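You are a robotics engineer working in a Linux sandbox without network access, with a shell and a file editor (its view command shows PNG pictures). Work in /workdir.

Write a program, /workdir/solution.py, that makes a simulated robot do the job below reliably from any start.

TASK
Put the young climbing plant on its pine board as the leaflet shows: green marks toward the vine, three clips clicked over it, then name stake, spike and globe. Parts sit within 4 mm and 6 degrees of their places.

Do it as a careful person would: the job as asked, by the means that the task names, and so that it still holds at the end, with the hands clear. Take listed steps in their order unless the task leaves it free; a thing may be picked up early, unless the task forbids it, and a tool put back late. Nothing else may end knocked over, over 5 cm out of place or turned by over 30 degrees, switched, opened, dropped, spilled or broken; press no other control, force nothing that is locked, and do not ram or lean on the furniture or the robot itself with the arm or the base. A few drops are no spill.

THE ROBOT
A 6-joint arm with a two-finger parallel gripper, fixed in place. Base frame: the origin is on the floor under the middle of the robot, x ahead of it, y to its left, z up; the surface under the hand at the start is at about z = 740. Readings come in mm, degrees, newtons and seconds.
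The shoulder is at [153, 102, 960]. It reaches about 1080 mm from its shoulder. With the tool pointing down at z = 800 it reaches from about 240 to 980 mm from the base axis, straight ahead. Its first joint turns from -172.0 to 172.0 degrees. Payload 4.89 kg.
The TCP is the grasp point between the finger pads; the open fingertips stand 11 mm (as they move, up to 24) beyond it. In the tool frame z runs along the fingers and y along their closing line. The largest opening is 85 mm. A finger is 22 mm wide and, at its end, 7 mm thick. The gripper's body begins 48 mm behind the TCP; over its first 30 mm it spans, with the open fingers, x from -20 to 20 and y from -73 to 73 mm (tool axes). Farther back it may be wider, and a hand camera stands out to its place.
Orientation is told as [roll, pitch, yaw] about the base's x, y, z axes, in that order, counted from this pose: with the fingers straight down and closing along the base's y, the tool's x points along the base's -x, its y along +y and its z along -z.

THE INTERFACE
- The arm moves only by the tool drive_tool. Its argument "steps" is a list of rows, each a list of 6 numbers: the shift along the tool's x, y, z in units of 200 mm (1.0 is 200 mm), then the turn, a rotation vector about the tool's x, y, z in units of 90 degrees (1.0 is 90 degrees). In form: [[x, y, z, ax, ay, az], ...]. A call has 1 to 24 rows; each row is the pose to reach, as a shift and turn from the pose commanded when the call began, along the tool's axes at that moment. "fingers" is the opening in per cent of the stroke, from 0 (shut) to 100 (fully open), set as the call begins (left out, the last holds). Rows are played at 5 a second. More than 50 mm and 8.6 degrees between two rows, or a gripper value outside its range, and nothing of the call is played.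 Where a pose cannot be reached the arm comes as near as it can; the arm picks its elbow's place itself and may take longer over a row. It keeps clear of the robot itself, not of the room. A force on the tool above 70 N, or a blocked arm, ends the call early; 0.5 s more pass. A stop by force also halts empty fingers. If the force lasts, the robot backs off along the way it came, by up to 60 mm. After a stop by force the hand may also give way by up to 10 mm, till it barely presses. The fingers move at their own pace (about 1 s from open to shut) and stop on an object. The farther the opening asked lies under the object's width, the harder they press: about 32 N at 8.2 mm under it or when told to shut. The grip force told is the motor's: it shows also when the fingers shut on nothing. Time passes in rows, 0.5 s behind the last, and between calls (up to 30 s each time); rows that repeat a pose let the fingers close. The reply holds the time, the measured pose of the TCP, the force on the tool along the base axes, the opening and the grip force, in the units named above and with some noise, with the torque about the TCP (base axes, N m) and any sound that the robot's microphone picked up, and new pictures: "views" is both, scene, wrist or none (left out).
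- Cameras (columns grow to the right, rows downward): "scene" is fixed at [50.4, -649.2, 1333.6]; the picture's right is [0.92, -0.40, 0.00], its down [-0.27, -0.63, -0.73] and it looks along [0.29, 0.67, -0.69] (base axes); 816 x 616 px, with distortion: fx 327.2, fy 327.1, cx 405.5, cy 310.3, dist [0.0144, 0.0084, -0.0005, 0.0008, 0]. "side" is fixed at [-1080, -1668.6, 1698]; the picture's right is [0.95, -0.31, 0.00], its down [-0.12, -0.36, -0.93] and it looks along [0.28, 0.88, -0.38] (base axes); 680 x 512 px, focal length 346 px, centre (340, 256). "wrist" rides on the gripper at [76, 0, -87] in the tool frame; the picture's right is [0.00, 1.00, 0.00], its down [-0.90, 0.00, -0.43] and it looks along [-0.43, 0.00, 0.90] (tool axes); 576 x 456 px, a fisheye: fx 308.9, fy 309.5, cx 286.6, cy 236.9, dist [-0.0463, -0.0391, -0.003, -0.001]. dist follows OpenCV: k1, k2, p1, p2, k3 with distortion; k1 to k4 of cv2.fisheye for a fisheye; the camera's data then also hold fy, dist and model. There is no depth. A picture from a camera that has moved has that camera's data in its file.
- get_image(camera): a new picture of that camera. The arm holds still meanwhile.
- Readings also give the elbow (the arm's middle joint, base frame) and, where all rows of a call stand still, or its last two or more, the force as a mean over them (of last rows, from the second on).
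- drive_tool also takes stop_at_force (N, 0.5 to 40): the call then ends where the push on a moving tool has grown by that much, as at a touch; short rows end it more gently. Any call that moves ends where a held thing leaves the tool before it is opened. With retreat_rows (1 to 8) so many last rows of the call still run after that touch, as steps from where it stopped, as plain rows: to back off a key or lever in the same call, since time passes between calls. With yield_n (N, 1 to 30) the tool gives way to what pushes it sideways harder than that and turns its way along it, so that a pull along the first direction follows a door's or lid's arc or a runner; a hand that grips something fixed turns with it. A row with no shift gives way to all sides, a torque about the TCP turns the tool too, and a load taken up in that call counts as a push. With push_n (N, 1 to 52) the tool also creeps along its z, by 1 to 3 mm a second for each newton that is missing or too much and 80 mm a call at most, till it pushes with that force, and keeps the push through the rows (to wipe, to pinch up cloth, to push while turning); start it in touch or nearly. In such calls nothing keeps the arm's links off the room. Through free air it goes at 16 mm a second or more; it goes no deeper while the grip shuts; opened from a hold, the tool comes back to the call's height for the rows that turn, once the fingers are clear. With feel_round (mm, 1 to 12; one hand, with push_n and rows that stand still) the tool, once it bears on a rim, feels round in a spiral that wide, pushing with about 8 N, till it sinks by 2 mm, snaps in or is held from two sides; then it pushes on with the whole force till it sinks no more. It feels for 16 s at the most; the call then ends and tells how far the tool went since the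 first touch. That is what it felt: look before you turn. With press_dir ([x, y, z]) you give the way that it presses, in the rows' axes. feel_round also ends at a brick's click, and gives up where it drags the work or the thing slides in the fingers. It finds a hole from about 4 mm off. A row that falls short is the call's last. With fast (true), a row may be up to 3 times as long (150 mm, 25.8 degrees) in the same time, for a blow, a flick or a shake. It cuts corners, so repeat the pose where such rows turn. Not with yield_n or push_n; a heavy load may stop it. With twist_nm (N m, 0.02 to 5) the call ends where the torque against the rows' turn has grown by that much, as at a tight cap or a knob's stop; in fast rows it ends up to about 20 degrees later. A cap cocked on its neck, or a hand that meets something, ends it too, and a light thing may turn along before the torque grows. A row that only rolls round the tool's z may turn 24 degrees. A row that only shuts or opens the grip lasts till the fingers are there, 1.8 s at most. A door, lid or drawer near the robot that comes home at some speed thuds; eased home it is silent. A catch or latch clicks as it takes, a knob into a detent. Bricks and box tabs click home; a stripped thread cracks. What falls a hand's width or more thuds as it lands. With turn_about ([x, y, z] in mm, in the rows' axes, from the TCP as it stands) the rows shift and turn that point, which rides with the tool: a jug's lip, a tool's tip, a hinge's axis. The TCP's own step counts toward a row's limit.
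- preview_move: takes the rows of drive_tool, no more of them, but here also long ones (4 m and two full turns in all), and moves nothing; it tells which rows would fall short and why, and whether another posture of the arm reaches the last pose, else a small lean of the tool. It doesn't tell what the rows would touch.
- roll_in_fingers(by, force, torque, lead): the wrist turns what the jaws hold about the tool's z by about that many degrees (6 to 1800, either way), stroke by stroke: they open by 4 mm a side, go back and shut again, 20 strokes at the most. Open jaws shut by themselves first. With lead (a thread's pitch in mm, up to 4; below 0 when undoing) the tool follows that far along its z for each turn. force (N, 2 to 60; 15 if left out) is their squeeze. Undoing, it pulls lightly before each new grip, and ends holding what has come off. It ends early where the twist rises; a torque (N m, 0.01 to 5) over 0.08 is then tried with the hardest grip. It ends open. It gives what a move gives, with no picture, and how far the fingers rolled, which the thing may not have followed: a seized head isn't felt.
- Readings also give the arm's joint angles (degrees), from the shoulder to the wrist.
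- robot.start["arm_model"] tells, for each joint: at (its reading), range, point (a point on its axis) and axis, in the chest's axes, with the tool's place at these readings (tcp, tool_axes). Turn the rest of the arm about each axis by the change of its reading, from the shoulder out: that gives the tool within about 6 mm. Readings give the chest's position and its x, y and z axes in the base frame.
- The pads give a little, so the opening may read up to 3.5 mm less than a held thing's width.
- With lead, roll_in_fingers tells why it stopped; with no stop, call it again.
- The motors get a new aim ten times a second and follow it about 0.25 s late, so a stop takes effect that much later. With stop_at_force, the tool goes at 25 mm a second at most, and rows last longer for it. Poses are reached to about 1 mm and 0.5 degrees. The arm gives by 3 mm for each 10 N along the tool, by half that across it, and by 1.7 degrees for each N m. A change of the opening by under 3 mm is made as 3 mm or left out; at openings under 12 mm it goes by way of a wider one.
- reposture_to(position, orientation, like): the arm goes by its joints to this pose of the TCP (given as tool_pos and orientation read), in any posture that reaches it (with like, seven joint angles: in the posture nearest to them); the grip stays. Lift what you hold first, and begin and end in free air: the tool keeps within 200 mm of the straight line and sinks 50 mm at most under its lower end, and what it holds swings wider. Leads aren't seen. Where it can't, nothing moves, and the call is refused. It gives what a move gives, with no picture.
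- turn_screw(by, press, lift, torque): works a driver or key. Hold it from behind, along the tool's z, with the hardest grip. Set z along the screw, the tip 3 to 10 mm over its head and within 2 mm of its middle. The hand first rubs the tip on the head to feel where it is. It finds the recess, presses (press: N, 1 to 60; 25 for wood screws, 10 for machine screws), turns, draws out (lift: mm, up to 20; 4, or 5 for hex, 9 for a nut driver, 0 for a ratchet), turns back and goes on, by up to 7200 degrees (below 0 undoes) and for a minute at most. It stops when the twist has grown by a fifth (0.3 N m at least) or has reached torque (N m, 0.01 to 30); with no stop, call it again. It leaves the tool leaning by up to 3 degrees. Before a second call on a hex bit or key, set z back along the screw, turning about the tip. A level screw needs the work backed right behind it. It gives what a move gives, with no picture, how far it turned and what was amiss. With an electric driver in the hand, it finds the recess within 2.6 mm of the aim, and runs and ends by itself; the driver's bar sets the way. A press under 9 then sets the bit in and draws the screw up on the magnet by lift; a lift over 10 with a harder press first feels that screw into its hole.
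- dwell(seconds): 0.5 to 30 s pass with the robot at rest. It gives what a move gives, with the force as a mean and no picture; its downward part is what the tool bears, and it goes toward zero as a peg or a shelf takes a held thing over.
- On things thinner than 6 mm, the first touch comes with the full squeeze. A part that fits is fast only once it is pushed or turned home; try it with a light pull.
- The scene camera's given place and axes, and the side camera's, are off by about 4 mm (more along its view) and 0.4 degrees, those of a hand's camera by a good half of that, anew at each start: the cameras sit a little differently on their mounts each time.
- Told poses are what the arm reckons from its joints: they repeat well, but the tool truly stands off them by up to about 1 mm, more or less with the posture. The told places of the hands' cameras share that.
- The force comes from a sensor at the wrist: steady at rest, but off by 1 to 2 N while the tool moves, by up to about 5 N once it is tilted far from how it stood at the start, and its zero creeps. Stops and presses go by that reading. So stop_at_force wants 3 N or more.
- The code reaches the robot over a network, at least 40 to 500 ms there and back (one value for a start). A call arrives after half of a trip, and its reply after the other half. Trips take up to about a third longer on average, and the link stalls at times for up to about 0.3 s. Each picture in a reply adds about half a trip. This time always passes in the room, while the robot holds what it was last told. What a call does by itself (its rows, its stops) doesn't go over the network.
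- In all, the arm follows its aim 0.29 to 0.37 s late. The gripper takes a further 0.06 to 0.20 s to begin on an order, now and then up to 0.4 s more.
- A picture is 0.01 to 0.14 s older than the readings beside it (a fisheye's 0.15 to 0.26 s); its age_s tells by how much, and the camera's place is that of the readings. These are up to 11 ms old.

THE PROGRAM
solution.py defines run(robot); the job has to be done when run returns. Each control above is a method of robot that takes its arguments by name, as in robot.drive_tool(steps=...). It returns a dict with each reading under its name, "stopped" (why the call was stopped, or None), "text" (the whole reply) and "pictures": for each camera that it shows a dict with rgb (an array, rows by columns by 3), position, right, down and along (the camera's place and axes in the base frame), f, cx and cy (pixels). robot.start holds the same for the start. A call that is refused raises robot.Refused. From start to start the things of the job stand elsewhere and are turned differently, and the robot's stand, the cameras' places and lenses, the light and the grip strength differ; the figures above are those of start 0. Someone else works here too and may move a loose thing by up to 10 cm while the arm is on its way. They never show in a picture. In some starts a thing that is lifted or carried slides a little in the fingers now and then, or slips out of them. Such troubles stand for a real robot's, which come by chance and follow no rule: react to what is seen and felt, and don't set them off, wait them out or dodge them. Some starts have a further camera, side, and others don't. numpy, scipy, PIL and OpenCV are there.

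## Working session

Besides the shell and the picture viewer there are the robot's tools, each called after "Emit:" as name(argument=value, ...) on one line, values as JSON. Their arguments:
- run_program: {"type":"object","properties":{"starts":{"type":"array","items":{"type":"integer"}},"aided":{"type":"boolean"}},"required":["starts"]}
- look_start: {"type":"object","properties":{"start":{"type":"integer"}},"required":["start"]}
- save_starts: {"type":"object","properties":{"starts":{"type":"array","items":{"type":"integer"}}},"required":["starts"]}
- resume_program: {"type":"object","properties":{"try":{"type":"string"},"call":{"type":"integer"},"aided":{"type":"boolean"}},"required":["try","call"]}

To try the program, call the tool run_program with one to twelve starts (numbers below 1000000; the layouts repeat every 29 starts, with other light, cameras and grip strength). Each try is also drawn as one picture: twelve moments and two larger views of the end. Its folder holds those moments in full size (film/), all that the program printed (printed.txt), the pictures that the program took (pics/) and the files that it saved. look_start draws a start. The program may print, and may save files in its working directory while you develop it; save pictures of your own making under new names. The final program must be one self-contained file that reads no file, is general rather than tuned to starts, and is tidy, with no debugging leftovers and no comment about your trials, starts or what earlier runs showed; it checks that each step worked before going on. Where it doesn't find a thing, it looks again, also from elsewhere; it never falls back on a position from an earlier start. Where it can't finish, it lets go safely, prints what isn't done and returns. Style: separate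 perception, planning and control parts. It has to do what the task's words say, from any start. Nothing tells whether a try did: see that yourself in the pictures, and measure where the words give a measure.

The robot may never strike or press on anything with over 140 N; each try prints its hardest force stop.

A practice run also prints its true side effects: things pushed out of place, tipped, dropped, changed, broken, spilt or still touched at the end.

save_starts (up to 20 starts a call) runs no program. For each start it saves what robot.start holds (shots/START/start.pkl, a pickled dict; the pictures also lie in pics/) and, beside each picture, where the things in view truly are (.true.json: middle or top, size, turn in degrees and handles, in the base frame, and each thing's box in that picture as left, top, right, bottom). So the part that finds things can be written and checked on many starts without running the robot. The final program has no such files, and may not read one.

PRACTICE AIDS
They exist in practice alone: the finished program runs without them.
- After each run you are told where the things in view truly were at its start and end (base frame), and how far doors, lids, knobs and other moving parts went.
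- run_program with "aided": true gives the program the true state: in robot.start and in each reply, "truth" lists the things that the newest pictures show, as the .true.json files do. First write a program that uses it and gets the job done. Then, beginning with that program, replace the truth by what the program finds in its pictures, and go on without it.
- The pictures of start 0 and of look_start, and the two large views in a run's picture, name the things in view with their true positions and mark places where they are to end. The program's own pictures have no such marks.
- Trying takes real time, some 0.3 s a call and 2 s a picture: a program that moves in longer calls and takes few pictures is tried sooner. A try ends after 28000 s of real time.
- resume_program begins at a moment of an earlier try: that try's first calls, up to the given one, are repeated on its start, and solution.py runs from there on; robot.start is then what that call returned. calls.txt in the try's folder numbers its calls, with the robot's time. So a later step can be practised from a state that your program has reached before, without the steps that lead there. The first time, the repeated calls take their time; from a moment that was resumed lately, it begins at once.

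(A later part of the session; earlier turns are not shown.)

```bash
cd /workdir && cat src/70_handling.py src/90_job.py
```

```text
# ======================================================================================
# Control: looking, picking and placing
# ======================================================================================

# Views for a close look: distance, heading and lean. The heading counts from a part's own where it has a front.
CLOSE_VIEWS = {"pot": [(220, 30, 0), (200, -50, 20)], "board": [(260, 0, 0)], "plant": [(250, 35, 25)],
               "clip": [(190, 0, -10)], "stake": [(190, -40, 20), (190, 40, 20)],
               "spike": [(210, 40, 10)], "globe": [(220, 40, 10)]}
CALIBRATION_VIEWS = [(260, 0, -20), (200, 70, 10), (165, 40, 35), (200, -70, 10), (175, -20, 35)]
NUDGES = [(0, 0), (1, 0), (-1, 0), (0, 1.2), (0, -1.2), (2, 0), (-2, 0)]


class Handler:
    """Moves the hand about, keeps the scene up to date from its camera, and picks and places parts."""

    def __init__(self, robot):
        self.arm = Arm(robot)
        self.planner = Planner(Kinematics(robot.start))
        self.scene = Scene()
        self.lens = Lens()

    @property
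    def world(self):
        """The planner, up to date with the scene."""
        self.planner.learn(self.scene)
        return self.planner

    def travel(self, goal, opening=None):
        """Goes to a pose round the obstacles. False where there is no way."""
        narrowing = opening is not None and opening < self.arm.opening - 1
        if narrowing:
            self.arm.grip(opening)
        rows = self.world.path(self.arm.aim, goal, max(self.arm.opening, opening or 0))
        if rows is None:
            return False
        options = {} if opening is None or narrowing else {"fingers": opening / 0.85}
        if not self.arm.play(rows + [goal], **options):
            raise Trouble("the arm was held up")
        return True

    def look(self, target=None):
        """A picture from here, in which the held part is refitted and the other parts are checked."""
        view = View(self.arm.picture(), self.lens, self.arm.pose, self.arm.opening)
        if self.scene.held:
            self.scene.weigh(view)
        if self.scene.mat is not None:
            self.scene.follow(view, target)
        return view

    def look_at(self, point, distance, yaw, lean, target=None):
        """A picture of a point from the best free viewpoint near the wished one; None where there is none."""
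        opening = None if self.scene.held else 85
        poses = viewpoints(self.world, point, distance, yaw, lean, opening or self.arm.opening)
        poses = (pose for pose in poses if target is None or self.scene.in_sight(target, pose(CAMERA_PLACE), point))
        for pose in itertools.islice(poses, 4):
            if self.travel(pose, opening):
                return self.look(target)
        return None

    def survey(self, swing=0.0):
        """Pictures of the whole mat from above."""
        mat = self.scene.mat
        sides = sorted((-300, -100, 100, 300), reverse=bool(mat.local(self.arm.aim.p)[1] > 0))
        views = [self.look_at(mat((130, side, 0)), 530, mat.yaw + swing, 0) for side in sides]
        return [view for view in views if view]

    def search(self, names):
        """Finds parts anywhere on the bench, looking again from other directions for those that stay hidden."""
        for swing in (0, -40, 40):
            views = self.survey(swing)
            names = [name for name in names if not (views and self.scene.find(name, views))]
            if not names:
                return
        raise Trouble("could not find " + ", ".join(names))

    def locate(self, name, wishes=None):
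        """Close pictures that agree on where a part is; follows it where it has been moved."""
        scene, views = self.scene, []
        wishes = wishes or CLOSE_VIEWS[kind_of(name)]
        for _ in range(len(wishes) + 4):
            if name not in scene.poses:
                self.search([name])
            pose = scene.poses[name]
            point = pose({"pot": (0, 0, SOIL), "plant": (15, 0, 70)}.get(name, SHAPES[kind_of(name)].centre))
            front = {"plant": pose.yaw, "stake": pose.yaw}.get(name, bearing(point)) if pose.tilt < 30 else bearing(point)
            distance, yaw, lean = wishes[len(views)]
            view = self.look_at(point, distance, front + yaw, lean, name)
            if view is None:
                wishes = wishes[:len(views)] + wishes[len(views) + 1:]
            elif scene.track(name, views + [view]):
                views.append(view)
            elif scene.find(name, [view], point):
                views = []
            else:
                views = []
                self.search([name])
            if len(views) == len(wishes):
                break
        if not views:
            raise Trouble(f"could not get a clear look at the {name}")
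        return views

    def options(self, name, grasps):
        ignore = PARTS if name in self.scene.potted else ()
        return pick_options(self.world, name, self.scene.poses[name], grasps, ignore)

    def pick(self, name, views, options):
        """Grasps and lifts a part. False, with the hand clear and empty, where it wasn't there as expected."""
        scene, arm = self.scene, self.arm
        for stance, grasp, _ in options[:4]:
            planned = scene.poses[name]
            if self.travel(planned @ stance @ grasp.standoff, grasp.spread):
                break
        else:
            raise Trouble(f"found no way to the {name}")
        if not scene.track(name, views + [self.look(name)], 3.0) or planned.gap_to(scene.poses[name])[0] > 6:
            return False
        part, standoff = scene.poses[name] @ stance, arm.aim
        tool = part @ grasp.pose
        if self.world.supposing(**{name: None}).room(tool, grasp.spread, ["floor", *scene.potted, "pot"]) < 0:
            return False
        arm.settle(tool.toward(part @ grasp.standoff, 0.35))
        arm.line(tool, 5, stop_at_force=5)
        if arm.pose.gap_to(tool)[0] > 3 or abs(arm.grip(grasp.shut) - grasp.width) > 2.5:
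            arm.grip(grasp.spread)
            arm.line(standoff, 12)
            return False
        arm.held_width = arm.opening
        scene.lifted(name, grasp.pose.inverse())
        upward = part.R[:, 2] if name in ("stake", "plant") and part.tilt < 30 else Z
        if not arm.line(arm.aim.shifted(upward * (70 if name == "board" else 58)), 10):
            raise Trouble(f"the {name} did not come up")
        self.look()
        return True

    def take(self, name):
        """Picks a part up in a grasp that can seat it, first shifting it or its neighbour where need be."""
        for _ in range(6):
            views = self.locate(name)
            options = self.options(name, GRASPS[kind_of(name)])
            cramped = not options or name in CLIPS and options[0][2] < 5
            if cramped and name in CLIPS and self.options(name, SHIFTING_GRASPS):
                self.set_aside(name, views)
            elif not options:
                loose = [other for other in CLIPS + ROUND if other in self.scene.poses and other not in [name] + self.scene.potted]
                other = blocker(self.world, name, self.scene.poses[name], loose)
                if other is None:
                    raise Trouble(f"the {name} cannot be grasped where it is")
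                self.set_aside(other, self.locate(other))
            elif self.pick(name, views, options):
                return
        raise Trouble(f"could not pick up the {name}")

    def set_aside(self, name, views):
        options = self.options(name, SHIFTING_GRASPS if name in CLIPS else GRASPS[name])
        if options and self.pick(name, views, options):
            self.put_down()

    def put_down(self):
        """Lays a held clip on a free spot, or stands a held spike or globe in its holder."""
        scene, arm, name = self.scene, self.arm, self.scene.held
        if name in ROUND:
            for seat in holder_seats(self.world, name, scene.hold):
                if self.travel(self.tool_for(seat @ STOWING.outside[0])):
                    return self.insert(STOWING, lambda view: seat, (-8, 12), potted=False)
            raise Trouble(f"found no place to put down the {name}")
        for spot in itertools.islice(free_spots(self.world, name, scene.hold), 6):
            if self.travel(self.tool_for(spot.shifted(50 * Z))):
                self.look()
                if self.world.supposing().room(self.tool_for(spot), 46, ["floor"]) > 8:
                    arm.settle(self.tool_for(spot.shifted(12 * Z)))
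                    arm.line(self.tool_for(spot), 4, stop_at_force=4)
                    arm.release(arm.opening + 14)
                    scene.released(spot)
                    arm.line(arm.aim.shifted(55 * Z), 12)
                    return
        raise Trouble(f"found no place to put down the {name}")

    def tool_for(self, part):
        """The tool pose that brings the held part to a pose."""
        return part @ self.scene.hold.inverse()

    def insert(self, entry, sight, depths=(-3, 3.5), potted=True):
        """From the first pose of an entry, leads the held part to its seat and lets go of it there.

        `sight` gives the seat's pose from a fresh picture; `depths` are the heights over the seat that count as home.
        """
        scene, arm = self.scene, self.arm
        seat = sight(self.look())
        for pose in entry.outside[1:]:
            arm.settle(self.tool_for(seat @ pose))
        for nudge in NUDGES:
            seat = sight(self.look())
            hover = self.tool_for(seat @ entry.outside[-1]).shifted(seat.R @ (*nudge, 0))
            arm.settle(hover)
            passed = [hover]
            for pose in entry.inside:
                if not arm.line(self.tool_for(seat @ pose).shifted(seat.R @ (*nudge, 0)), 4, stop_at_force=entry.push):
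                    break
                passed.append(arm.aim)
            part = arm.pose @ scene.hold
            if self.is_home(seat, part, depths, sight):
                arm.release(entry.release)
                scene.released(part, potted)
                arm.line(entry.way_out(arm.aim, seat), 12)
                return
            for pose in passed[::-1]:
                arm.line(pose, 6)
        raise Trouble(f"the {scene.held} does not go in")

    def is_home(self, seat, part, depths, sight):
        if self.scene.held not in CLIPS:
            return depths[0] < seat.local(part.p)[2] < depths[1]
        seat = sight(self.look())
        x, y, z = seat.local((self.arm.pose @ self.scene.hold).p)
        return x > -5.5 and abs(y) < 2 and abs(z) < 3


# ======================================================================================
# The job
# ======================================================================================

class Job(Handler):
    """The steps of the leaflet, each checked before the next."""

    def __init__(self, robot):
        super().__init__(robot)
        self.done = []

    def find_bench(self):
        """Rises above everything, finds the mat and the parts, and calibrates the camera on the pot."""
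        arm, scene, views = self.arm, self.scene, []
        arm.line(Pose((*arm.aim.p[:2], max(1200, arm.aim.p[2])), arm.aim.R), 30, fingers=100)
        first = float(np.clip(bearing(arm.aim.p), -35, 55))
        for yaw in [first] + sorted((-40, 10, 60), key=lambda yaw: abs(yaw - first))[1:]:
            if self.travel(Pose(500 * heading(yaw) + 1260 * Z, tool_axes(yaw))):
                views.append(self.look())
                mat, score = find_mat(views)
                if score > 0.7:
                    break
        if not views or score < 0.35:
            raise Trouble("could not find the mat")
        self.lens.cast = colour_cast(views, mat)
        scene.mat = mat
        views = self.survey()
        self.lens.centre_on_pads(views)
        scene.fit_mat(views, 12.0)
        self.lens.cast = colour_cast(views, scene.mat)
        missing = [name for name in PARTS if not scene.find(name, views)]
        if set(missing) & set(UNSEEN_FLOORS):
            self.search([name for name in missing if name in UNSEEN_FLOORS])
        close = self.locate("pot", CALIBRATION_VIEWS)
        self.lens.centre_on_pads(views + close)
        steady = [view for view in views if scene.shows("pot", view) > 0.3]
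        for slack in (4.0, 2.0):
            scene.place("pot", scene.fit_resting("pot", steady + close, scene.poses["pot"], slack, calibrate=True).pose)
        scene.fit_mat(views + close, 4.0)
        for name in [name for name in scene.poses if name != "pot"]:
            scene.track(name, sorted(views, key=lambda view: scene.shows(name, view)))

    def turn_pot(self):
        """Turns the pot by its rim till the arm can reach every step of the job."""
        arm, scene = self.arm, self.scene
        for _ in range(5):
            pot = scene.poses["pot"]
            goal = best_pot_pose(self.world, pot)
            shift, turn = pot.gap_to(goal)
            if shift < 8 and turn < 3.5:
                return
            stroke = rim_stroke(self.world, pot, goal)
            if stroke is None or not self.travel(stroke[0].backed(55), RIM_SPREAD):
                raise Trouble("found no way to turn the pot")
            if scene.track("pot", [self.look("pot")]) and pot.gap_to(scene.poses["pot"])[0] < 4:
                arm.line(stroke[0], 6, stop_at_force=5)
                if 2 < arm.grip(0) < 9:
                    held = arm.pose.inverse() @ pot
                    arm.play(stroke[1:] + stroke[-1:])
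                    scene.place("pot", arm.pose @ held)
                arm.grip(RIM_SPREAD)
                arm.line(arm.aim.backed(55), 15)
            self.locate("pot")
        raise Trouble("the pot would not turn")

    def sight_seat(self, name, view):
        """The seat of a part, from a fresh fit of what it goes into."""
        scene = self.scene
        anchors = ["board"] if name in CLIPS else ["pot", "spike"] if name == "globe" else ["pot"]
        for anchor in anchors:
            if not scene.track(anchor, [view], 3.0) and anchor != "spike":
                raise Moved(f"the {anchor} is not where it was")
        return seat_of(name, scene.poses)

    def seat(self, name):
        """Takes a part, puts it in its place and looks whether it sits there."""
        scene, entry = self.scene, ENTRIES[kind_of(name)]
        for _ in range(3):
            if scene.held != name:
                self.take(name)
            if not self.travel(self.tool_for(seat_of(name, scene.poses) @ entry.outside[0])):
                raise Trouble(f"found no way to bring the {name} to the pot")
            self.insert(entry, functools.partial(self.sight_seat, name), (-3, 17) if name == "spike" else (-3, 3.5))
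            if self.sits(name):
                return
        raise Trouble(f"the {name} does not sit right")

    def sits(self, name):
        """Whether a part that has just been let go is within its tolerance."""
        scene, view = self.scene, self.look(name)
        seat = seat_of(name, scene.poses)
        if name == "spike":
            scene.place(name, seat)
        scene.track("board" if name in CLIPS else "pot", [view], 3.0)
        if not scene.track(name, [view], 4.0):
            scene.forget(name)
            return False
        shift, turn = misfit(name, scene.poses)
        return shift < (6.0 if name in CLIPS else 3.8) and turn < (10 if name in CLIPS else 4.8)

    def easiest_clip(self, name):
        """Gives the name of the next clip to the loose one that is easiest to take."""
        def ease(other):
            rooms = [[room for _, _, room in self.options(other, grasps)] for grasps in (GRASPS["clip"], SHIFTING_GRASPS[:6])]
            return 2 * min(max(rooms[0], default=0), 10) + min(max(rooms[1], default=0), 10)

        loose = [other for other in CLIPS if other in self.scene.poses and other not in self.scene.potted]
        if name in loose:
            self.scene.swap(name, max(loose, key=ease))

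    def click(self, name):
        """Squeezes a seated clip and the board together till the clip snaps home."""
        arm, scene, pinch = self.arm, self.scene, PINCHES[name]
        for _ in range(3):
            if not self.travel(seat_of(name, scene.poses) @ pinch.standoff, pinch.spread):
                raise Trouble(f"found no way to squeeze {name}")
            standoff, view = arm.aim, self.look()
            self.sight_seat(name, view)
            scene.track(name, [view], 3.0)
            tool = pinch_pose(name, scene.poses)
            arm.settle(tool.backed(30))
            arm.line(tool, 5, stop_at_force=5)
            heard = len(arm.sounds)
            for squeeze in (3.5, 7, 10.5, 14) if arm.pose.gap_to(tool)[0] < 3 else ():
                arm.grip(pinch.width - squeeze)
                if any("snap" in sound for sound in arm.sounds[heard:]):
                    break
            arm.grip(pinch.spread)
            arm.line(standoff, 12)
            if any("snap" in sound for sound in arm.sounds[heard:]):
                scene.place(name, seat_of(name, scene.poses))
                return
        raise Trouble(f"{name} did not click")

    def fit_clip(self, name):
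        if name not in self.scene.potted:
            if self.scene.held != name:
                self.easiest_clip(name)
            self.seat(name)
        self.click(name)

    def attempt(self, label, step, *names):
        """Runs a step; after trouble, gets clear and runs it again."""
        for remaining in (3, 2, 1, 0):
            try:
                step(*names)
                self.done.append(label)
                return
            except Trouble as trouble:
                print(f"{label}: {trouble}")
                if not remaining:
                    raise
                self.recover(trouble)

    def recover(self, trouble):
        if isinstance(trouble, Dropped):
            self.scene.released(None)
            self.arm.grip(self.arm.opening + 10)

    def work(self):
        self.attempt("look", self.find_bench)
        self.attempt("pot", self.turn_pot)
        for name in PARTS[1:]:
            self.attempt(name, self.fit_clip if name in CLIPS else self.seat, name)

    def withdraw(self):
        """Takes the hand up and away from the plant."""
        yaw = bearing(self.arm.aim.p)
        for turn in (0, -25, 25):
            if self.travel(Pose(480 * heading(yaw + turn) + 1260 * Z, tool_axes(yaw + turn))):
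                return


def run(robot):
    job = Job(robot)
    try:
        job.work()
    except Trouble:
        print("Not done:", ", ".join(name for name in PARTS[1:] if name not in job.done))
    job.withdraw()
```

```bash
cd /workdir && cat src/30_vision.py
```

```text
# ======================================================================================
# Perception: pictures, colours and the fitting of shapes
# ======================================================================================

def ramp(value, zero, one):
    return np.clip((value - zero) / (one - zero), 0, 1)


# How well a shade fits a material, from its logarithmic brightness, warmth and greenness beside the grey mat's.
MATERIALS = {
    "green": lambda light, warm, green: ramp(green, 0.05, 0.17),
    "blue": lambda light, warm, green: ramp(warm, -0.07, -0.2),
    "clay": lambda light, warm, green: ramp(0.35 * warm - green, 0.0, 0.3),
    "red": lambda light, warm, green: ramp(0.1 * warm - green, 0.0, 0.13),
    "plastic": lambda light, warm, green: ramp(green - 0.3 * np.maximum(warm, 0), 0.04, 0.14),
    "grey": lambda light, warm, green: ramp(np.hypot(warm, 2 * green), 0.22, 0.08),
    "wood": lambda light, warm, green: ramp(warm, 0.12, 0.3) * ramp(green, 0.2, 0.1),
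    "pale": lambda light, warm, green: ramp(light, -0.15, 0.3) * ramp(warm, 0.3, 0.1) * ramp(green, 0.15, 0.05),
    "dark": lambda light, warm, green: ramp(light, -0.35, -0.7) * ramp(warm, 0.5, 0.25) * ramp(green, 0.15, 0.05),
    "hole": lambda light, warm, green: ramp(light, -0.8, -1.5),
    "soil": lambda light, warm, green: np.maximum(ramp(light, -0.25, -0.65), ramp(warm, 0.3, 0.5)),
}
SEE_THROUGH = ("hole", "soil")


class Lens:
    """What the hand camera has learnt about itself: how it sits on its mount, and its colour cast."""

    GRIP = Pose((0, 31, 112))

    def __init__(self):
        self.mount = Pose()
        self.cast = np.zeros(3, np.float32)

    def centre_on_pads(self, views):
        """Shifts the mount so that the open finger pads are seen where they are."""
        errors = []
        for view in map(copy.copy, views):
            view.screens = []
            pads = fit_shape(SHAPES["open pads"], [view], view.tool, (4, 4, 4, 0.01, 0.01, 0.01), slack=4.0)
            if pads.share > 0.5:
                errors.append((pads.pose.p - view.tool.p) @ view.pose.R)
        if errors:
            self.mount = self.mount @ Pose(-np.median(errors, axis=0))


class View:
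    """A picture of the hand camera, and where it was taken."""

    FIELD = 56.0

    def __init__(self, picture, lens, tool, opening):
        left, _, right = np.linalg.svd(np.column_stack([picture[axis] for axis in ("right", "down", "along")]))
        self.told = Pose(picture["position"], left @ right)
        self.lens, self.tool, self.opening = lens, tool, opening
        self.screens = [(Hand.at(opening).shape, tool)]
        self.focal = np.array([picture["f"], picture["fy"]])
        self.centre = np.array([picture["cx"], picture["cy"]])
        self.dist = np.r_[np.array(picture["dist"])[::-1], 1.0]
        self.rgb = cv2.GaussianBlur(np.array(picture["rgb"], np.float32), (0, 0), 0.6)
        height, width = self.rgb.shape[:2]
        self.level = float(np.median(np.log(self.rgb[height // 10:height * 6 // 10:3, width // 6:-width // 6:3].mean(axis=2) + 14)))
        self._open = None

    @property
    def pose(self):
        return self.told @ self.lens.mount

    def pixels(self, local):
        """Where points, given in the camera's frame, appear in the picture."""
        off = np.hypot(local[..., 0], local[..., 1]) + 1e-9
        angle = np.minimum(np.arctan2(off, local[..., 2]), 1.15)
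        return local[..., :2] * (angle * np.polyval(self.dist, angle * angle) / off)[..., None] * self.focal + self.centre

    def project(self, points):
        return self.pixels(self.pose.local(points))

    def covers(self, pixels, border=4.0):
        angle = math.radians(self.FIELD)
        radius = self.focal[0] * angle * np.polyval(self.dist, angle * angle)
        size = np.array(self.rgb.shape[1::-1]) - 1
        return (np.all((pixels > border) & (pixels < size - border), axis=-1)
                & (np.linalg.norm(pixels - self.centre, axis=-1) < radius - border))

    @property
    def open_area(self):
        """A mask of the pixels that show the room, and not the hand or what it holds."""
        if self._open is None:
            rows, columns = np.indices(self.rgb.shape[:2])
            mask = self.covers(np.dstack([columns, rows])).astype(np.uint8)
            for shape, place in self.screens:
                for corners in shape.corners:
                    cv2.fillConvexPoly(mask, cv2.convexHull(self.project(place(corners)).astype(np.int32)), 0)
            self._open = cv2.erode(mask, np.ones((7, 7), np.uint8)).astype(np.float32)
        return self._open

    @staticmethod
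    def read(image, pixels):
        pixels = pixels.astype(np.float32)
        return cv2.remap(image, pixels[..., 0], pixels[..., 1], cv2.INTER_LINEAR)

    def shade(self, rgb):
        red, green, blue = np.moveaxis(np.log(rgb + 14) - self.lens.cast, -1, 0)
        return (red + green + blue) / 3 - self.level, red - blue, green - (red + blue) / 2

    def edges(self, pixels, normals, materials, creases, reach):
        """For each expected edge point: offsets along its normal at which the picture has an edge, and their merit."""
        steps = np.arange(-reach - 2, reach + 2.1, 0.5)
        line = pixels[:, None] + steps[:, None] * normals[:, None]
        side = normals[:, None, ::-1] * (1, -1)
        profile = sum(self.read(self.rgb, line + k * side) for k in (-1, 0, 1)) / 3
        slope = np.linalg.norm(profile[:, 2:] - profile[:, :-2], axis=2)
        before, here, after = slope[:, 2:-4], slope[:, 3:-3], slope[:, 4:-2]
        offsets = steps[4:-4] + 0.25 * np.clip((after - before) / np.maximum(2 * here - before - after, 1e-6), -1, 1)
        contrast = here / (profile[:, 4:-4].mean(axis=2) + 40)
        merit = ((here >= before) & (here > after)) * ramp(contrast, 0.02, 0.1)
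        shades = self.shade(profile)
        for material in set(materials):
            rows = materials == material
            likeness = MATERIALS[material](*(shade[rows] for shade in shades))
            inside, outside = likeness[:, :-8], likeness[:, 8:]
            if material == "pale":
                fitting = 0.5 * ramp(shades[2][rows, :-8], 0.15, 0.05) * (1 + ramp(inside - outside, -0.1, 0.1))
            else:
                fitting = np.sqrt(inside) * (0.15 + 0.85 * ramp(inside - outside, -0.05, 0.3))
            merit[rows] *= np.where(creases[rows, None], 0.5 * np.sqrt(inside * outside), fitting)
        best = np.argsort(-merit, axis=1)[:, :6]
        return np.take_along_axis(offsets, best, 1), np.take_along_axis(merit, best, 1)


class Shape:
    """Convex pieces of known materials, whose edges can be looked for in pictures."""

    def __init__(self, pieces):
        planes, edges, self.first = [], [], []
        for index, (_, corners) in enumerate(pieces):
            hull = ConvexHull(corners)
            self.first.append(sum(map(len, planes)))
            planes.append(hull.equations[np.unique(hull.equations.round(4), axis=0, return_index=True)[1]])
            for face, others in enumerate(hull.neighbors):
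                for k, other in enumerate(others):
                    normals = hull.equations[[face, other], :3]
                    if other > face and normals[0] @ normals[1] < 0.9999:
                        edges.append(np.r_[corners[np.delete(hull.simplices[face], k)].ravel(), normals.ravel(), index])
        edges = np.array(edges)
        self.planes = np.vstack(planes)
        self.ends, self.normals = edges[:, :6].reshape(-1, 2, 3), edges[:, 6:12].reshape(-1, 2, 3)
        self.owner = edges[:, 12].astype(int)
        self.materials = np.array([material for material, _ in pieces])
        self.solid = ~np.isin(self.materials, SEE_THROUGH)
        self.corners = [corners for _, corners in pieces]
        corners = np.vstack(self.corners)
        self.centre = (corners.min(axis=0) + corners.max(axis=0)) / 2
        self.reach = np.linalg.norm(corners - self.centre, axis=1).max()

    def lead(self, eye, points):
        """For each point and piece: how far before the point its line of sight enters the piece, or -inf."""
        far = np.linalg.norm(points - eye, axis=1, keepdims=True)
        rate = (((points - eye) / far) @ self.planes[:, :3].T).astype(np.float32) + np.float32(1e-9)
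        meet = -(self.planes[:, :3] @ eye + self.planes[:, 3]).astype(np.float32) / rate
        enter = np.maximum.reduceat(np.where(rate < 0, meet, 0), self.first, axis=1)
        leave = np.minimum.reduceat(np.where(rate > 0, meet, np.inf), self.first, axis=1)
        return np.where(enter < leave, far - enter, -np.inf)

    def hides(self, eye, points, slack=1.5):
        hidden = np.zeros(len(points), bool)
        rays = unit(points - eye)
        passing = np.linalg.norm(np.cross(rays, self.centre - eye), axis=1) < self.reach
        if passing.any():
            hidden[passing] = (self.lead(eye, points[passing])[:, self.solid] > slack).any(axis=1)
        return hidden

    def outline(self, eye, step):
        """Points on the edges seen from the eye, their outward directions, materials, and which are mere creases."""
        facing = np.einsum("ijk,ik->ij", self.normals, unit(eye - self.ends.mean(axis=1)))
        rim = facing[:, 0] * facing[:, 1] < 0
        sharp = np.sum(self.normals[:, 0] * self.normals[:, 1], axis=1) < 0.5
        crease = (facing.min(axis=1) > 0.25) & sharp & np.isin(self.materials[self.owner], ("green", "clay"))
        chosen = np.flatnonzero((rim | crease) & np.isin(self.materials[self.owner], list(MATERIALS)))
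        lengths = np.linalg.norm(self.ends[chosen, 1] - self.ends[chosen, 0], axis=1)
        stations = np.cumsum(lengths)
        marks = np.arange(step / 2, stations[-1], step)
        index = np.searchsorted(stations, marks)
        share = np.clip((stations[index] - marks) / lengths[index], 0.1, 0.9)[:, None]
        edge = chosen[index]
        run = self.ends[edge, 1] - self.ends[edge, 0]
        points = self.ends[edge, 0] + share * run
        across = np.cross(unit(run), unit(points - eye))
        sidelong = np.linalg.norm(across, axis=1) > 0.3
        outward = unit(across) * np.sign(np.sum(across * self.normals[edge].sum(axis=1), axis=1) + 1e-9)[:, None]
        materials, crease = self.materials[self.owner[edge]], crease[edge]
        lead = self.lead(eye, points + 0.35 * outward)
        alike = (lead > -np.inf) & (self.materials == materials[:, None])
        shown = np.where(crease, ~(lead[:, self.solid] > 1.5).any(axis=1), ~(alike | (lead > 2.0) & self.solid).any(axis=1))
        for face in (0, 1):
            beside = points[crease] + 0.3 * self.normals[edge[crease], face] - 0.3 * self.normals[edge[crease], 1 - face]
            shown[crease] &= ~self.hides(eye, beside, 0.0)
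        shown &= sidelong
        return points[shown], outward[shown], materials[shown], crease[shown]


SHAPES = {name: Shape(pieces) for name, pieces in PIECES.items()}


class Sighting:
    """A fitted pose, the share of its expected edges that were found, and how many were in view."""

    def __init__(self, pose, shares, counts):
        self.pose, self.shares, self.counts = pose, np.array(shares), np.array(counts)
        self.count = int(self.counts.sum())
        self.share = float(self.shares @ self.counts / max(self.count, 1))


class Matches:
    """The edges of a shape that one view should show, and the edges that it does show near them."""

    def __init__(self, view, shape, pose, screens, reach):
        eye = view.pose.p
        scale = np.linalg.norm(eye - pose(shape.centre)) / view.focal[0]
        points, outward, materials, creases = shape.outline(pose.local(eye), max(2.5 * scale, shape.reach / 45))
        world, outward = pose(points), outward @ pose.R.T
        pixels = view.project(world)
        shown = view.covers(pixels)
        for screen, place in view.screens + screens:
            for side in (-1.2, 1.2):
                shown[shown] = ~screen.hides(place.local(eye), place.local(world[shown] + side * scale * outward[shown]), 3.0)
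        self.view, self.points, self.pixels = view, points[shown], pixels[shown]
        self.count = len(self.points)
        if self.count:
            along = np.cross(unit(world - eye), outward)[shown]
            tangents = unit(view.project(world[shown] + 0.1 * along) - self.pixels)[:, ::-1] * (1, -1)
            sense = np.sum(tangents * (view.project(world[shown] + 0.1 * outward[shown]) - self.pixels), axis=1)
            self.normals = tangents * np.sign(sense)[:, None]
            self.materials, self.creases = materials[shown], creases[shown]
            self.offsets, self.merits = view.edges(self.pixels, self.normals, self.materials, self.creases, reach)

    def shifts(self, pose, camera):
        """How far the edge points move along their normals with the shape and the camera placed so."""
        return np.sum((self.view.pixels(camera.local(pose(self.points))) - self.pixels) * self.normals, axis=1)

    def pull(self, shifts, spread):
        """The gap from each edge point to the edges near it, and the trust in that gap."""
        gaps = self.offsets - shifts[:, None]
        weights = self.merits * np.exp(-0.5 * (gaps / spread) ** 2)
        total = weights.sum(axis=1)
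        return np.sum(weights * gaps, axis=1) / (total + 1e-9), total / (total + 0.25)

    def share(self):
        found = ((np.abs(self.offsets) < 1.2) * ramp(self.merits, 0.05, 0.3)).max(axis=1)
        return float(np.average(found, weights=np.where(self.creases, 0.2, 1.0)))


def fit_shape(shape, views, guess, freedom, screens=(), slack=4.0, frame=None, calibrate=False):
    """Moves a shape from its guessed pose till its edges lie on those in the views.

    `freedom` tells how far it may stray along and about the axes of `frame`, `slack` how far off its edges may be.
    """
    frame = frame or guess
    held = frame.inverse() @ guess
    lens = views[0].lens
    prior = np.r_[freedom, (0.1, 0.1, 0.2, 0.3, 0.3, 0.3)] if calibrate else np.array(freedom, float)
    state, mount = np.zeros(len(prior)), lens.mount

    def placed(values):
        return frame.nudged(values[:6]) @ held, (mount @ lens.GRIP).nudged(values[6:]) @ lens.GRIP.inverse() if calibrate else mount

    def spread_in(view, size):
        return float(np.clip(size * view.focal[0] / np.linalg.norm(view.pose.p - guess(shape.centre)), 0.7, 14.0))

    for size in [slack * 0.45 ** k for k in range(6) if slack * 0.45 ** k > 0.6] + [min(slack, 0.35), 0.0]:
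        pose, lens.mount = placed(state)
        matches = [Matches(view, shape, pose, list(screens), math.ceil(2.2 * spread_in(view, size))) for view in views]
        seen = [match for match in matches if match.count]
        if not seen or not size:
            break
        nudged = [placed(state + 0.05 * axis) for axis in np.eye(len(prior))]
        rates = [np.column_stack([match.shifts(p, match.view.told @ m) for p, m in nudged]) / 0.05 for match in seen]
        step = np.zeros(len(prior))
        for narrowing in np.geomspace(1.0, 0.5, 8):
            normal, right = np.diag(prior ** -2.0), -(state + step) / prior ** 2
            for match, rate in zip(seen, rates):
                spread = spread_in(match.view, size * narrowing)
                gaps, trust = match.pull(rate @ step, spread)
                weights = trust * min(1.0, 80 / match.count) / (0.5 * spread + 0.2) ** 2
                normal, right = normal + (rate.T * weights) @ rate, right + (rate.T * weights) @ gaps
            step += np.linalg.solve(normal, right)
        state += step
    return Sighting(pose, [match.share() if match.count else 0.0 for match in matches], [match.count for match in matches])
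```

```bash
cd /workdir && cat src/35_search.py src/37_scene.py
```

```text
# ======================================================================================
# Perception: searching the bench
# ======================================================================================

def mirrored(points):
    return np.vstack([points, np.multiply(points, (1, -1, 1))])


def along_board(levels, side):
    return mirrored([(-6, side, level) for level in levels])


# Clues to a part: a material, points of the part that should show it, and points that should not.
PLAIN_STRETCHES = (10, 25, 70, 115, 180, 250, 320, 370, 393)
SPIKE_CORE = [(0, 0, z) for z in (12, 26, 40, 58, 66, 74)]
CLUES = {
    "pot": [("soil", ring_points(62, SOIL, 12), ring_points(92, SOIL, 12)),
            ("hole", np.vstack([ring_points(17, SOIL, 6, (-16, 0)), mirrored([(30, 10, SOIL), (30, 3, SOIL)]),
                                ring_points(6, SOIL, 3, (-28.6, -47.2)), [(-30, 47.2, SOIL)]]),
             mirrored([(-54, 12, SOIL), (50, 12, SOIL), (30, 36, SOIL), (0, 45, SOIL)]))],
    "board": [("plastic", along_board(NOTCHES, 6), along_board(np.add.outer(NOTCHES, (-15, 15)).ravel(), 6)),
              ("pale", along_board(PLAIN_STRETCHES, 5), along_board(PLAIN_STRETCHES, 24)),
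              ("pale", along_board((8, 392), 3), along_board((-12, 412), 3))],
    "plant": [("dark", ring_points(16, 50, 6, (-4, 0)), ring_points(38, 50, 8)),
              ("green", [(36, 0, z) for z in (110, 150, 190)] + [leaf_lines(leaf)[0][4] for leaf in LEAVES],
               mirrored([(36, 18, 130), (36, 20, 200), (-10, 0, 50)]))],
    "clip": [("plastic", mirrored([(-18, 3, 7), (-12, 3, 7), (-6, 3, 7), (-3, 11, 7), (3, 13, 7), (11, 15, 7), (18, 15, 7)]),
              mirrored([(8, 3, 7), (17, 6, 7), (-16, 14, 7), (-28, 2, 7), (28, 14, 7), (8, 24, 7)]))],
    "stake": [("pale", mirrored([(0, 19, 84), (0, 19, 64), (0, 8, 84), (0, 2, 50), (0, 2, 30), (0, 2, 10)]),
               mirrored([(0, 30, 74), (0, 12, 95), (0, 16, 52), (0, 13, 30), (0, 12, 8), (0, 2, -7)]))],
    "spike": [("clay", np.vstack([ring_points(12, 78, 8), SPIKE_CORE[:3]]), ring_points(24, 70, 8)),
              ("hole", ring_points(3, 78, 3), ring_points(12.5, 78, 8))],
    "lying spike": [(material, SPIKE_CORE + [(0, 9, 66), (0, -9, 66)],
                     mirrored([(0, 14, 12), (0, 19, 40), (0, 23, 66), (0, 5, 87)])) for material in ("clay", "red")],
    "globe": [("blue", np.vstack([ring_points(17, 72, 8), [(0, 0, 72), (0, 0, 15), (0, 0, 35)]]), ring_points(33, 72, 8))],
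}
# The ways a part can rest on the bench: its pose, the steps of heading worth trying, and its clues.
RESTS = {
    "pot": [(Pose(), 7.5, CLUES["pot"])],
    "board": [(Pose((-200, 0, 18), rot_y(90)), 2.0, CLUES["board"])],
    "plant": [(Pose(), 6.0, CLUES["plant"])],
    "clip": [(Pose((0, 0, 7)), 7.5, CLUES["clip"])],
    "stake": [(Pose((-44, 0, 1), rot_y(90)), 6.0, CLUES["stake"])],
    "spike": [(Pose(), 360, CLUES["spike"]), (Pose((-39, 0, 4), rot_y(79)), 7.5, CLUES["lying spike"])],
    "globe": [(Pose(), 360, CLUES["globe"]), (Pose((-48, 0, 5), rot_y(75)), 7.5, CLUES["globe"])],
}


def ground(spots):
    """The bench's height under points given in the mat's frame, eased over the mat's edge."""
    return -MAT_THICK * ramp((np.abs(spots[..., :2]) - MAT_HALF).max(axis=-1), -6, 14)


class Chart:
    """A patch of the bench seen from above, pieced together from several views."""

    def __init__(self, views, frame, middle, half, step, stepped=True):
        self.views, self.frame, self.step = views, frame, step
        axes = [np.arange(m - h, m + h + step / 2, step) for m, h in zip(middle, half)]
        self.spots = np.stack(np.meshgrid(*axes, [0.0], indexing="ij"), axis=-1)[:, :, 0]
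        if stepped:
            self.spots[..., 2] = ground(self.spots)
        self._shades = {}

    def layer(self, rule, height):
        """The mean of a rule over the views at a height above the bench, and where there was any view."""
        if height not in self._shades:
            points, self._shades[height] = self.frame(self.spots + height * Z).astype(np.float32), []
            for view in self.views:
                local = view.pose.local(points)
                pixels = view.pixels(local)
                weight = (view.read(view.open_area, pixels) > 0.9) * (300 / np.linalg.norm(local, axis=-1)) ** 3
                self._shades[height].append((view.shade(view.read(view.rgb, pixels)), weight.astype(np.float32)))
        total = sum(weight for _, weight in self._shades[height])
        return sum(rule(*shade) * weight for shade, weight in self._shades[height]) / (total + 1e-6), total > 0

    def shifted(self, layer, by):
        """For each spot, the layer's value at a given offset from it."""
        move = np.array([[1, 0, -round(by[1] / self.step)], [0, 1, -round(by[0] / self.step)]], np.float32)
        return cv2.warpAffine(layer, move, layer.shape[::-1], flags=cv2.INTER_NEAREST)

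    def guesses(self, kind, count):
        """The likeliest poses of a part for each way it can rest, with their scores, best first."""
        layers, options = {}, []
        for rest, turn, clues in RESTS[kind]:
            best = np.full(self.spots.shape[:2], -np.inf, np.float32)
            yaws = np.zeros_like(best)
            for yaw in np.arange(0, 360, turn):
                score = np.zeros_like(best)
                for material, inside, outside in clues:
                    for points, sign in ((inside, 1), (outside, -1)):
                        for point in rest(points) @ rot_z(yaw).T:
                            key = material, 6 * round(max(point[2], 0) / 6)
                            if key not in layers:
                                layers[key] = self.layer(MATERIALS[material], key[1])[0].astype(np.float32)
                            score += self.shifted(layers[key], point) * (sign / len(points) / len(clues))
                yaws[score > best] = yaw
                best = np.maximum(best, score)
            for _ in range(count):
                index = np.unravel_index(np.argmax(best), best.shape)
                spot = self.spots[index]
                options.append((float(best[index]), self.frame @ Pose.upright(*spot, yaws[index]) @ rest))
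                best[np.linalg.norm(self.spots - spot, axis=-1) < 16] = -np.inf
        return sorted(options, key=lambda option: -option[0])


def find_mat(views):
    """The pose of the grey mat on the wooden bench, x away from the robot, and how much of its rim shows."""
    chart = Chart(views, Pose((0, 0, MAT_TOP)), (450, 0), (800, 1200), 8.0, stepped=False)
    warmth, seen = chart.layer(lambda light, warm, green: warm, 0)
    warmth, seen = warmth.astype(np.float32), seen.astype(np.float32)
    corners = np.array([(1, 1), (-1, 1), (-1, -1), (1, -1), (1, 1)]) * MAT_HALF
    rim = spaced(corners, 45.0)[:-1]
    outward = np.sign(rim) * (np.abs(rim) >= np.subtract(MAT_HALF, 1))
    best = (-math.inf, None)
    for yaw in np.arange(0, 180, 1.5):
        turn, score = rot_z(yaw)[:2, :2], 0.0
        for inner, outer in zip((rim - 16 * outward) @ turn.T, (rim + 12 * outward) @ turn.T):
            step = np.clip(chart.shifted(warmth, outer) - chart.shifted(warmth, inner), -0.2, 0.2)
            score = score + step * chart.shifted(seen, inner) * chart.shifted(seen, outer) / (0.2 * len(rim))
        index = np.unravel_index(np.argmax(score), score.shape)
        if score[index] > best[0]:
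            centre = chart.frame(chart.spots[index])
            best = float(score[index]), Pose.upright(*centre, yaw if heading(yaw) @ centre > 0 else yaw - 180)
    return best[1], best[0]


def colour_cast(views, mat):
    """The tint that the camera gives to the grey mat."""
    points, shades = mat(box_points((-140, -400, 0), (140, 400, 0), 20.0))[None], []
    for view in views:
        pixels = view.project(points)
        shades.append(np.log(view.read(view.rgb, pixels)[view.read(view.open_area, pixels) > 0.9] + 14))
    shades = np.vstack(shades)
    return np.median(shades - shades.mean(axis=1, keepdims=True), axis=0)


# ======================================================================================
# Perception: what is believed of the parts
# ======================================================================================

# The share of a part's edges that a picture has to show.
CONVINCING = {"pot": 0.5, "board": 0.45, "plant": 0.42, "clip": 0.55, "stake": 0.4, "spike": 0.55, "globe": 0.55}
# How far a part in the pot may stray along and about its own axes.
PLAY = {"board": (1.0, 1.0, 0.5, 1.0, 1.0, 2.5), "plant": (1.0, 1.0, 2.0, 1.0, 0.3, 4.0), "clip": (2.5, 1.5, 1.5, 3, 3, 5),
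        "stake": (0.7, 0.7, 2.5, 1.0, 1.0, 3.0), "spike": (1.0, 1.0, 3.0, 2, 2, 0.01), "globe": (1.5, 1.5, 3.0, 3, 3, 0.01)}


def convincing(name, sighting):
    """Whether the newest view of a sighting bears it out."""
    return sighting.counts[-1] >= 12 and sighting.shares[-1] >= CONVINCING[kind_of(name)]


class Scene:
    """The believed poses of the mat and the parts, and of the part in the hand."""

    def __init__(self):
        self.mat = None
        self.poses = {}
        self.potted = []
        self.held, self.hold = None, None

    def screens(self, name=None):
        """The things that may hide a part."""
        things = [(SHAPES[kind_of(other)], pose) for other, pose in self.poses.items() if other != name]
        return things + [(SHAPES["holders"], self.mat)]

    def in_sight(self, name, eye, target):
        return not any(shape.hides(pose.local(eye), pose.local([target]))[0] for shape, pose in self.screens(name))

    def centre(self, name):
        return self.poses[name](SHAPES[kind_of(name)].centre)

    def place(self, name, pose):
        """Notes a part's pose; the pot takes along what stands in it."""
        if name == "pot":
            for other in self.potted:
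                self.poses[other] = pose @ self.poses["pot"].inverse() @ self.poses[other]
        self.poses[name] = pose

    def swap(self, one, other):
        self.poses[one], self.poses[other] = self.poses[other], self.poses[one]

    def lifted(self, name, hold):
        self.held, self.hold = name, hold
        self.forget(name)

    def released(self, pose, potted=False):
        """Notes where the held part was let go; None where that is unknown."""
        if pose is not None:
            self.poses[self.held] = pose
        self.potted += [self.held] * potted
        self.held, self.hold = None, None

    def forget(self, name):
        del self.poses[name]
        self.potted = [other for other in self.potted if other != name]

    def fit_mat(self, views, slack):
        freedom = (15, 15, 0.01, 0.01, 0.01, 2)
        self.mat = fit_shape(SHAPES["mat"], views, self.mat, freedom, self.screens(), slack).pose

    def shows(self, name, view):
        """The share of a part's edges that a view shows at its believed pose; 0 where it is hardly in view."""
        matches = Matches(view, SHAPES[kind_of(name)], self.poses[name], self.screens(name), 3)
        return matches.share() if matches.count >= 15 else 0.0

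    def fit(self, name, views, guess, freedom, slack=4.0, frame=None, calibrate=False):
        return fit_shape(SHAPES[kind_of(name)], views, guess, freedom, self.screens(name), slack, frame, calibrate)

    def fit_resting(self, name, views, guess, slack=5.0, calibrate=False):
        """Fits a part that rests on the bench, level if that explains the views, else at any slant."""
        kind = kind_of(name)
        pivot = Pose(guess.p if guess.tilt < 30 else guess(SHAPES[kind].centre))
        beside = (np.abs(self.mat.local(pivot.p)[:2]) - MAT_HALF).max()
        if guess.tilt > 30 or kind == "stake":
            best = self.fit(name, views, guess, (6, 6, 1.0, 3, 3, 8), slack, pivot)
        else:
            height = MAT_TOP - MAT_THICK * (beside > 0) + RESTS[kind][0][0].p[2]
            level = Pose.upright(*guess.p[:2], height, guess.yaw)
            best = self.fit(name, views, level, (8, 8, 0.4, 0.1, 0.1, 8), slack, Pose(level.p), calibrate)
        on_edge = kind == "clip" and beside > -25
        if not calibrate and (best.share < 0.65 or on_edge):
            for start in (guess, best.pose):
                other = self.fit(name, views, start, (8, 8, 4, 10, 10, 8) if kind != "board" else (8, 8, 6, 2, 2, 8), slack, pivot)
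                best = other if other.share > best.share + (0.03 if on_edge else 0.12) else best
        return best

    def track(self, name, views, slack=5.0):
        """Refits a part near its believed pose. False where the newest view doesn't show it there."""
        guess = self.poses[name]
        if name in self.potted:
            sighting = self.fit(name, views, guess, PLAY[kind_of(name)], slack)
        else:
            sighting = self.fit_resting(name, views, guess, slack)
        if convincing(name, sighting):
            self.place(name, sighting.pose)
        return convincing(name, sighting)

    def find(self, name, views, near=None):
        """Searches the whole bench, or the surroundings of a point, for a part."""
        kind = kind_of(name)
        middle, half = ((35, 0), (225, 560)) if near is None else (self.mat.local(near)[:2], (170, 170))
        reach = SHAPES[kind].reach
        chart = Chart(views, self.mat, middle, np.add(half, 0 if near is None else reach), 2.5)
        guesses = [(score, guess) for score, guess in chart.guesses(kind, 8 if kind == "clip" else 3) if score > 0.25]
        if kind == "stake":
            guesses.insert(0, (0.6, self.mat @ STAKE_IN_HOLDER))
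        if name == "pot" and self.potted:
            guesses += [(score, Pose(guess.p, self.poses["pot"].R)) for score, guess in guesses]
        best = (0.0, None)
        for score, guess in guesses:
            if score + 1 > best[0] and not self._taken(name, guess):
                sighting = self.fit_resting(name, views, guess, 7.0)
                if sighting.count >= 15 and sighting.share >= CONVINCING[kind] and not self._taken(name, sighting.pose):
                    best = max(best, (score + sighting.share, sighting.pose), key=lambda option: option[0])
            if best[0] > 1.5:
                break
        if best[1] is not None:
            self.place(name, best[1])
        return best[1] is not None

    def _taken(self, name, pose):
        """Whether another part is already known to be there."""
        centre = pose(SHAPES[kind_of(name)].centre)
        return any(np.linalg.norm(self.centre(other) - centre) < 18 for other in self.poses if other != name)

    def follow(self, view, but=None):
        """Looks for the loose parts that are no longer where this view should show them."""
        for name in [name for name in self.poses if name != but and name not in self.potted]:
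            matches = Matches(view, SHAPES[kind_of(name)], self.poses[name], self.screens(name), 3)
            near = np.linalg.norm(self.centre(name) - view.pose.p) < 450
            if near and matches.count >= 25 and matches.share() < 0.3 and not self.track(name, [view]):
                self.find(name, [view], self.centre(name))

    def weigh(self, view):
        """Refits the part in the hand, which may have slid. False where the view doesn't show it there."""
        shape, guess = SHAPES[kind_of(self.held)], view.tool @ self.hold
        frame = view.tool @ Pose((0, 0, 14))
        best = fit_shape(shape, [view], guess, np.ones(6), slack=0.0)
        near = fit_shape(shape, [view], guess, (1.0, 0.3, 1.0, 0.7, 1.0, 0.7), slack=2.5, frame=frame)
        best = near if near.share > best.share + 0.04 else best
        if best.share < 0.75:
            floor = best.share + 0.15
            for tilt in (0, -8, 8):
                start = frame.nudged((0, 0, 0, 0, tilt, 0)) @ frame.inverse() @ guess
                other = fit_shape(shape, [view], start, (8, 0.6, 8, 2, 12, 2), slack=9.0, frame=frame)
                best = other if other.share > max(floor, best.share) else best
        if convincing(self.held, best):
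            self.hold = view.tool.inverse() @ best.pose
        view.screens.append((shape, view.tool @ self.hold))
        return convincing(self.held, best)
```

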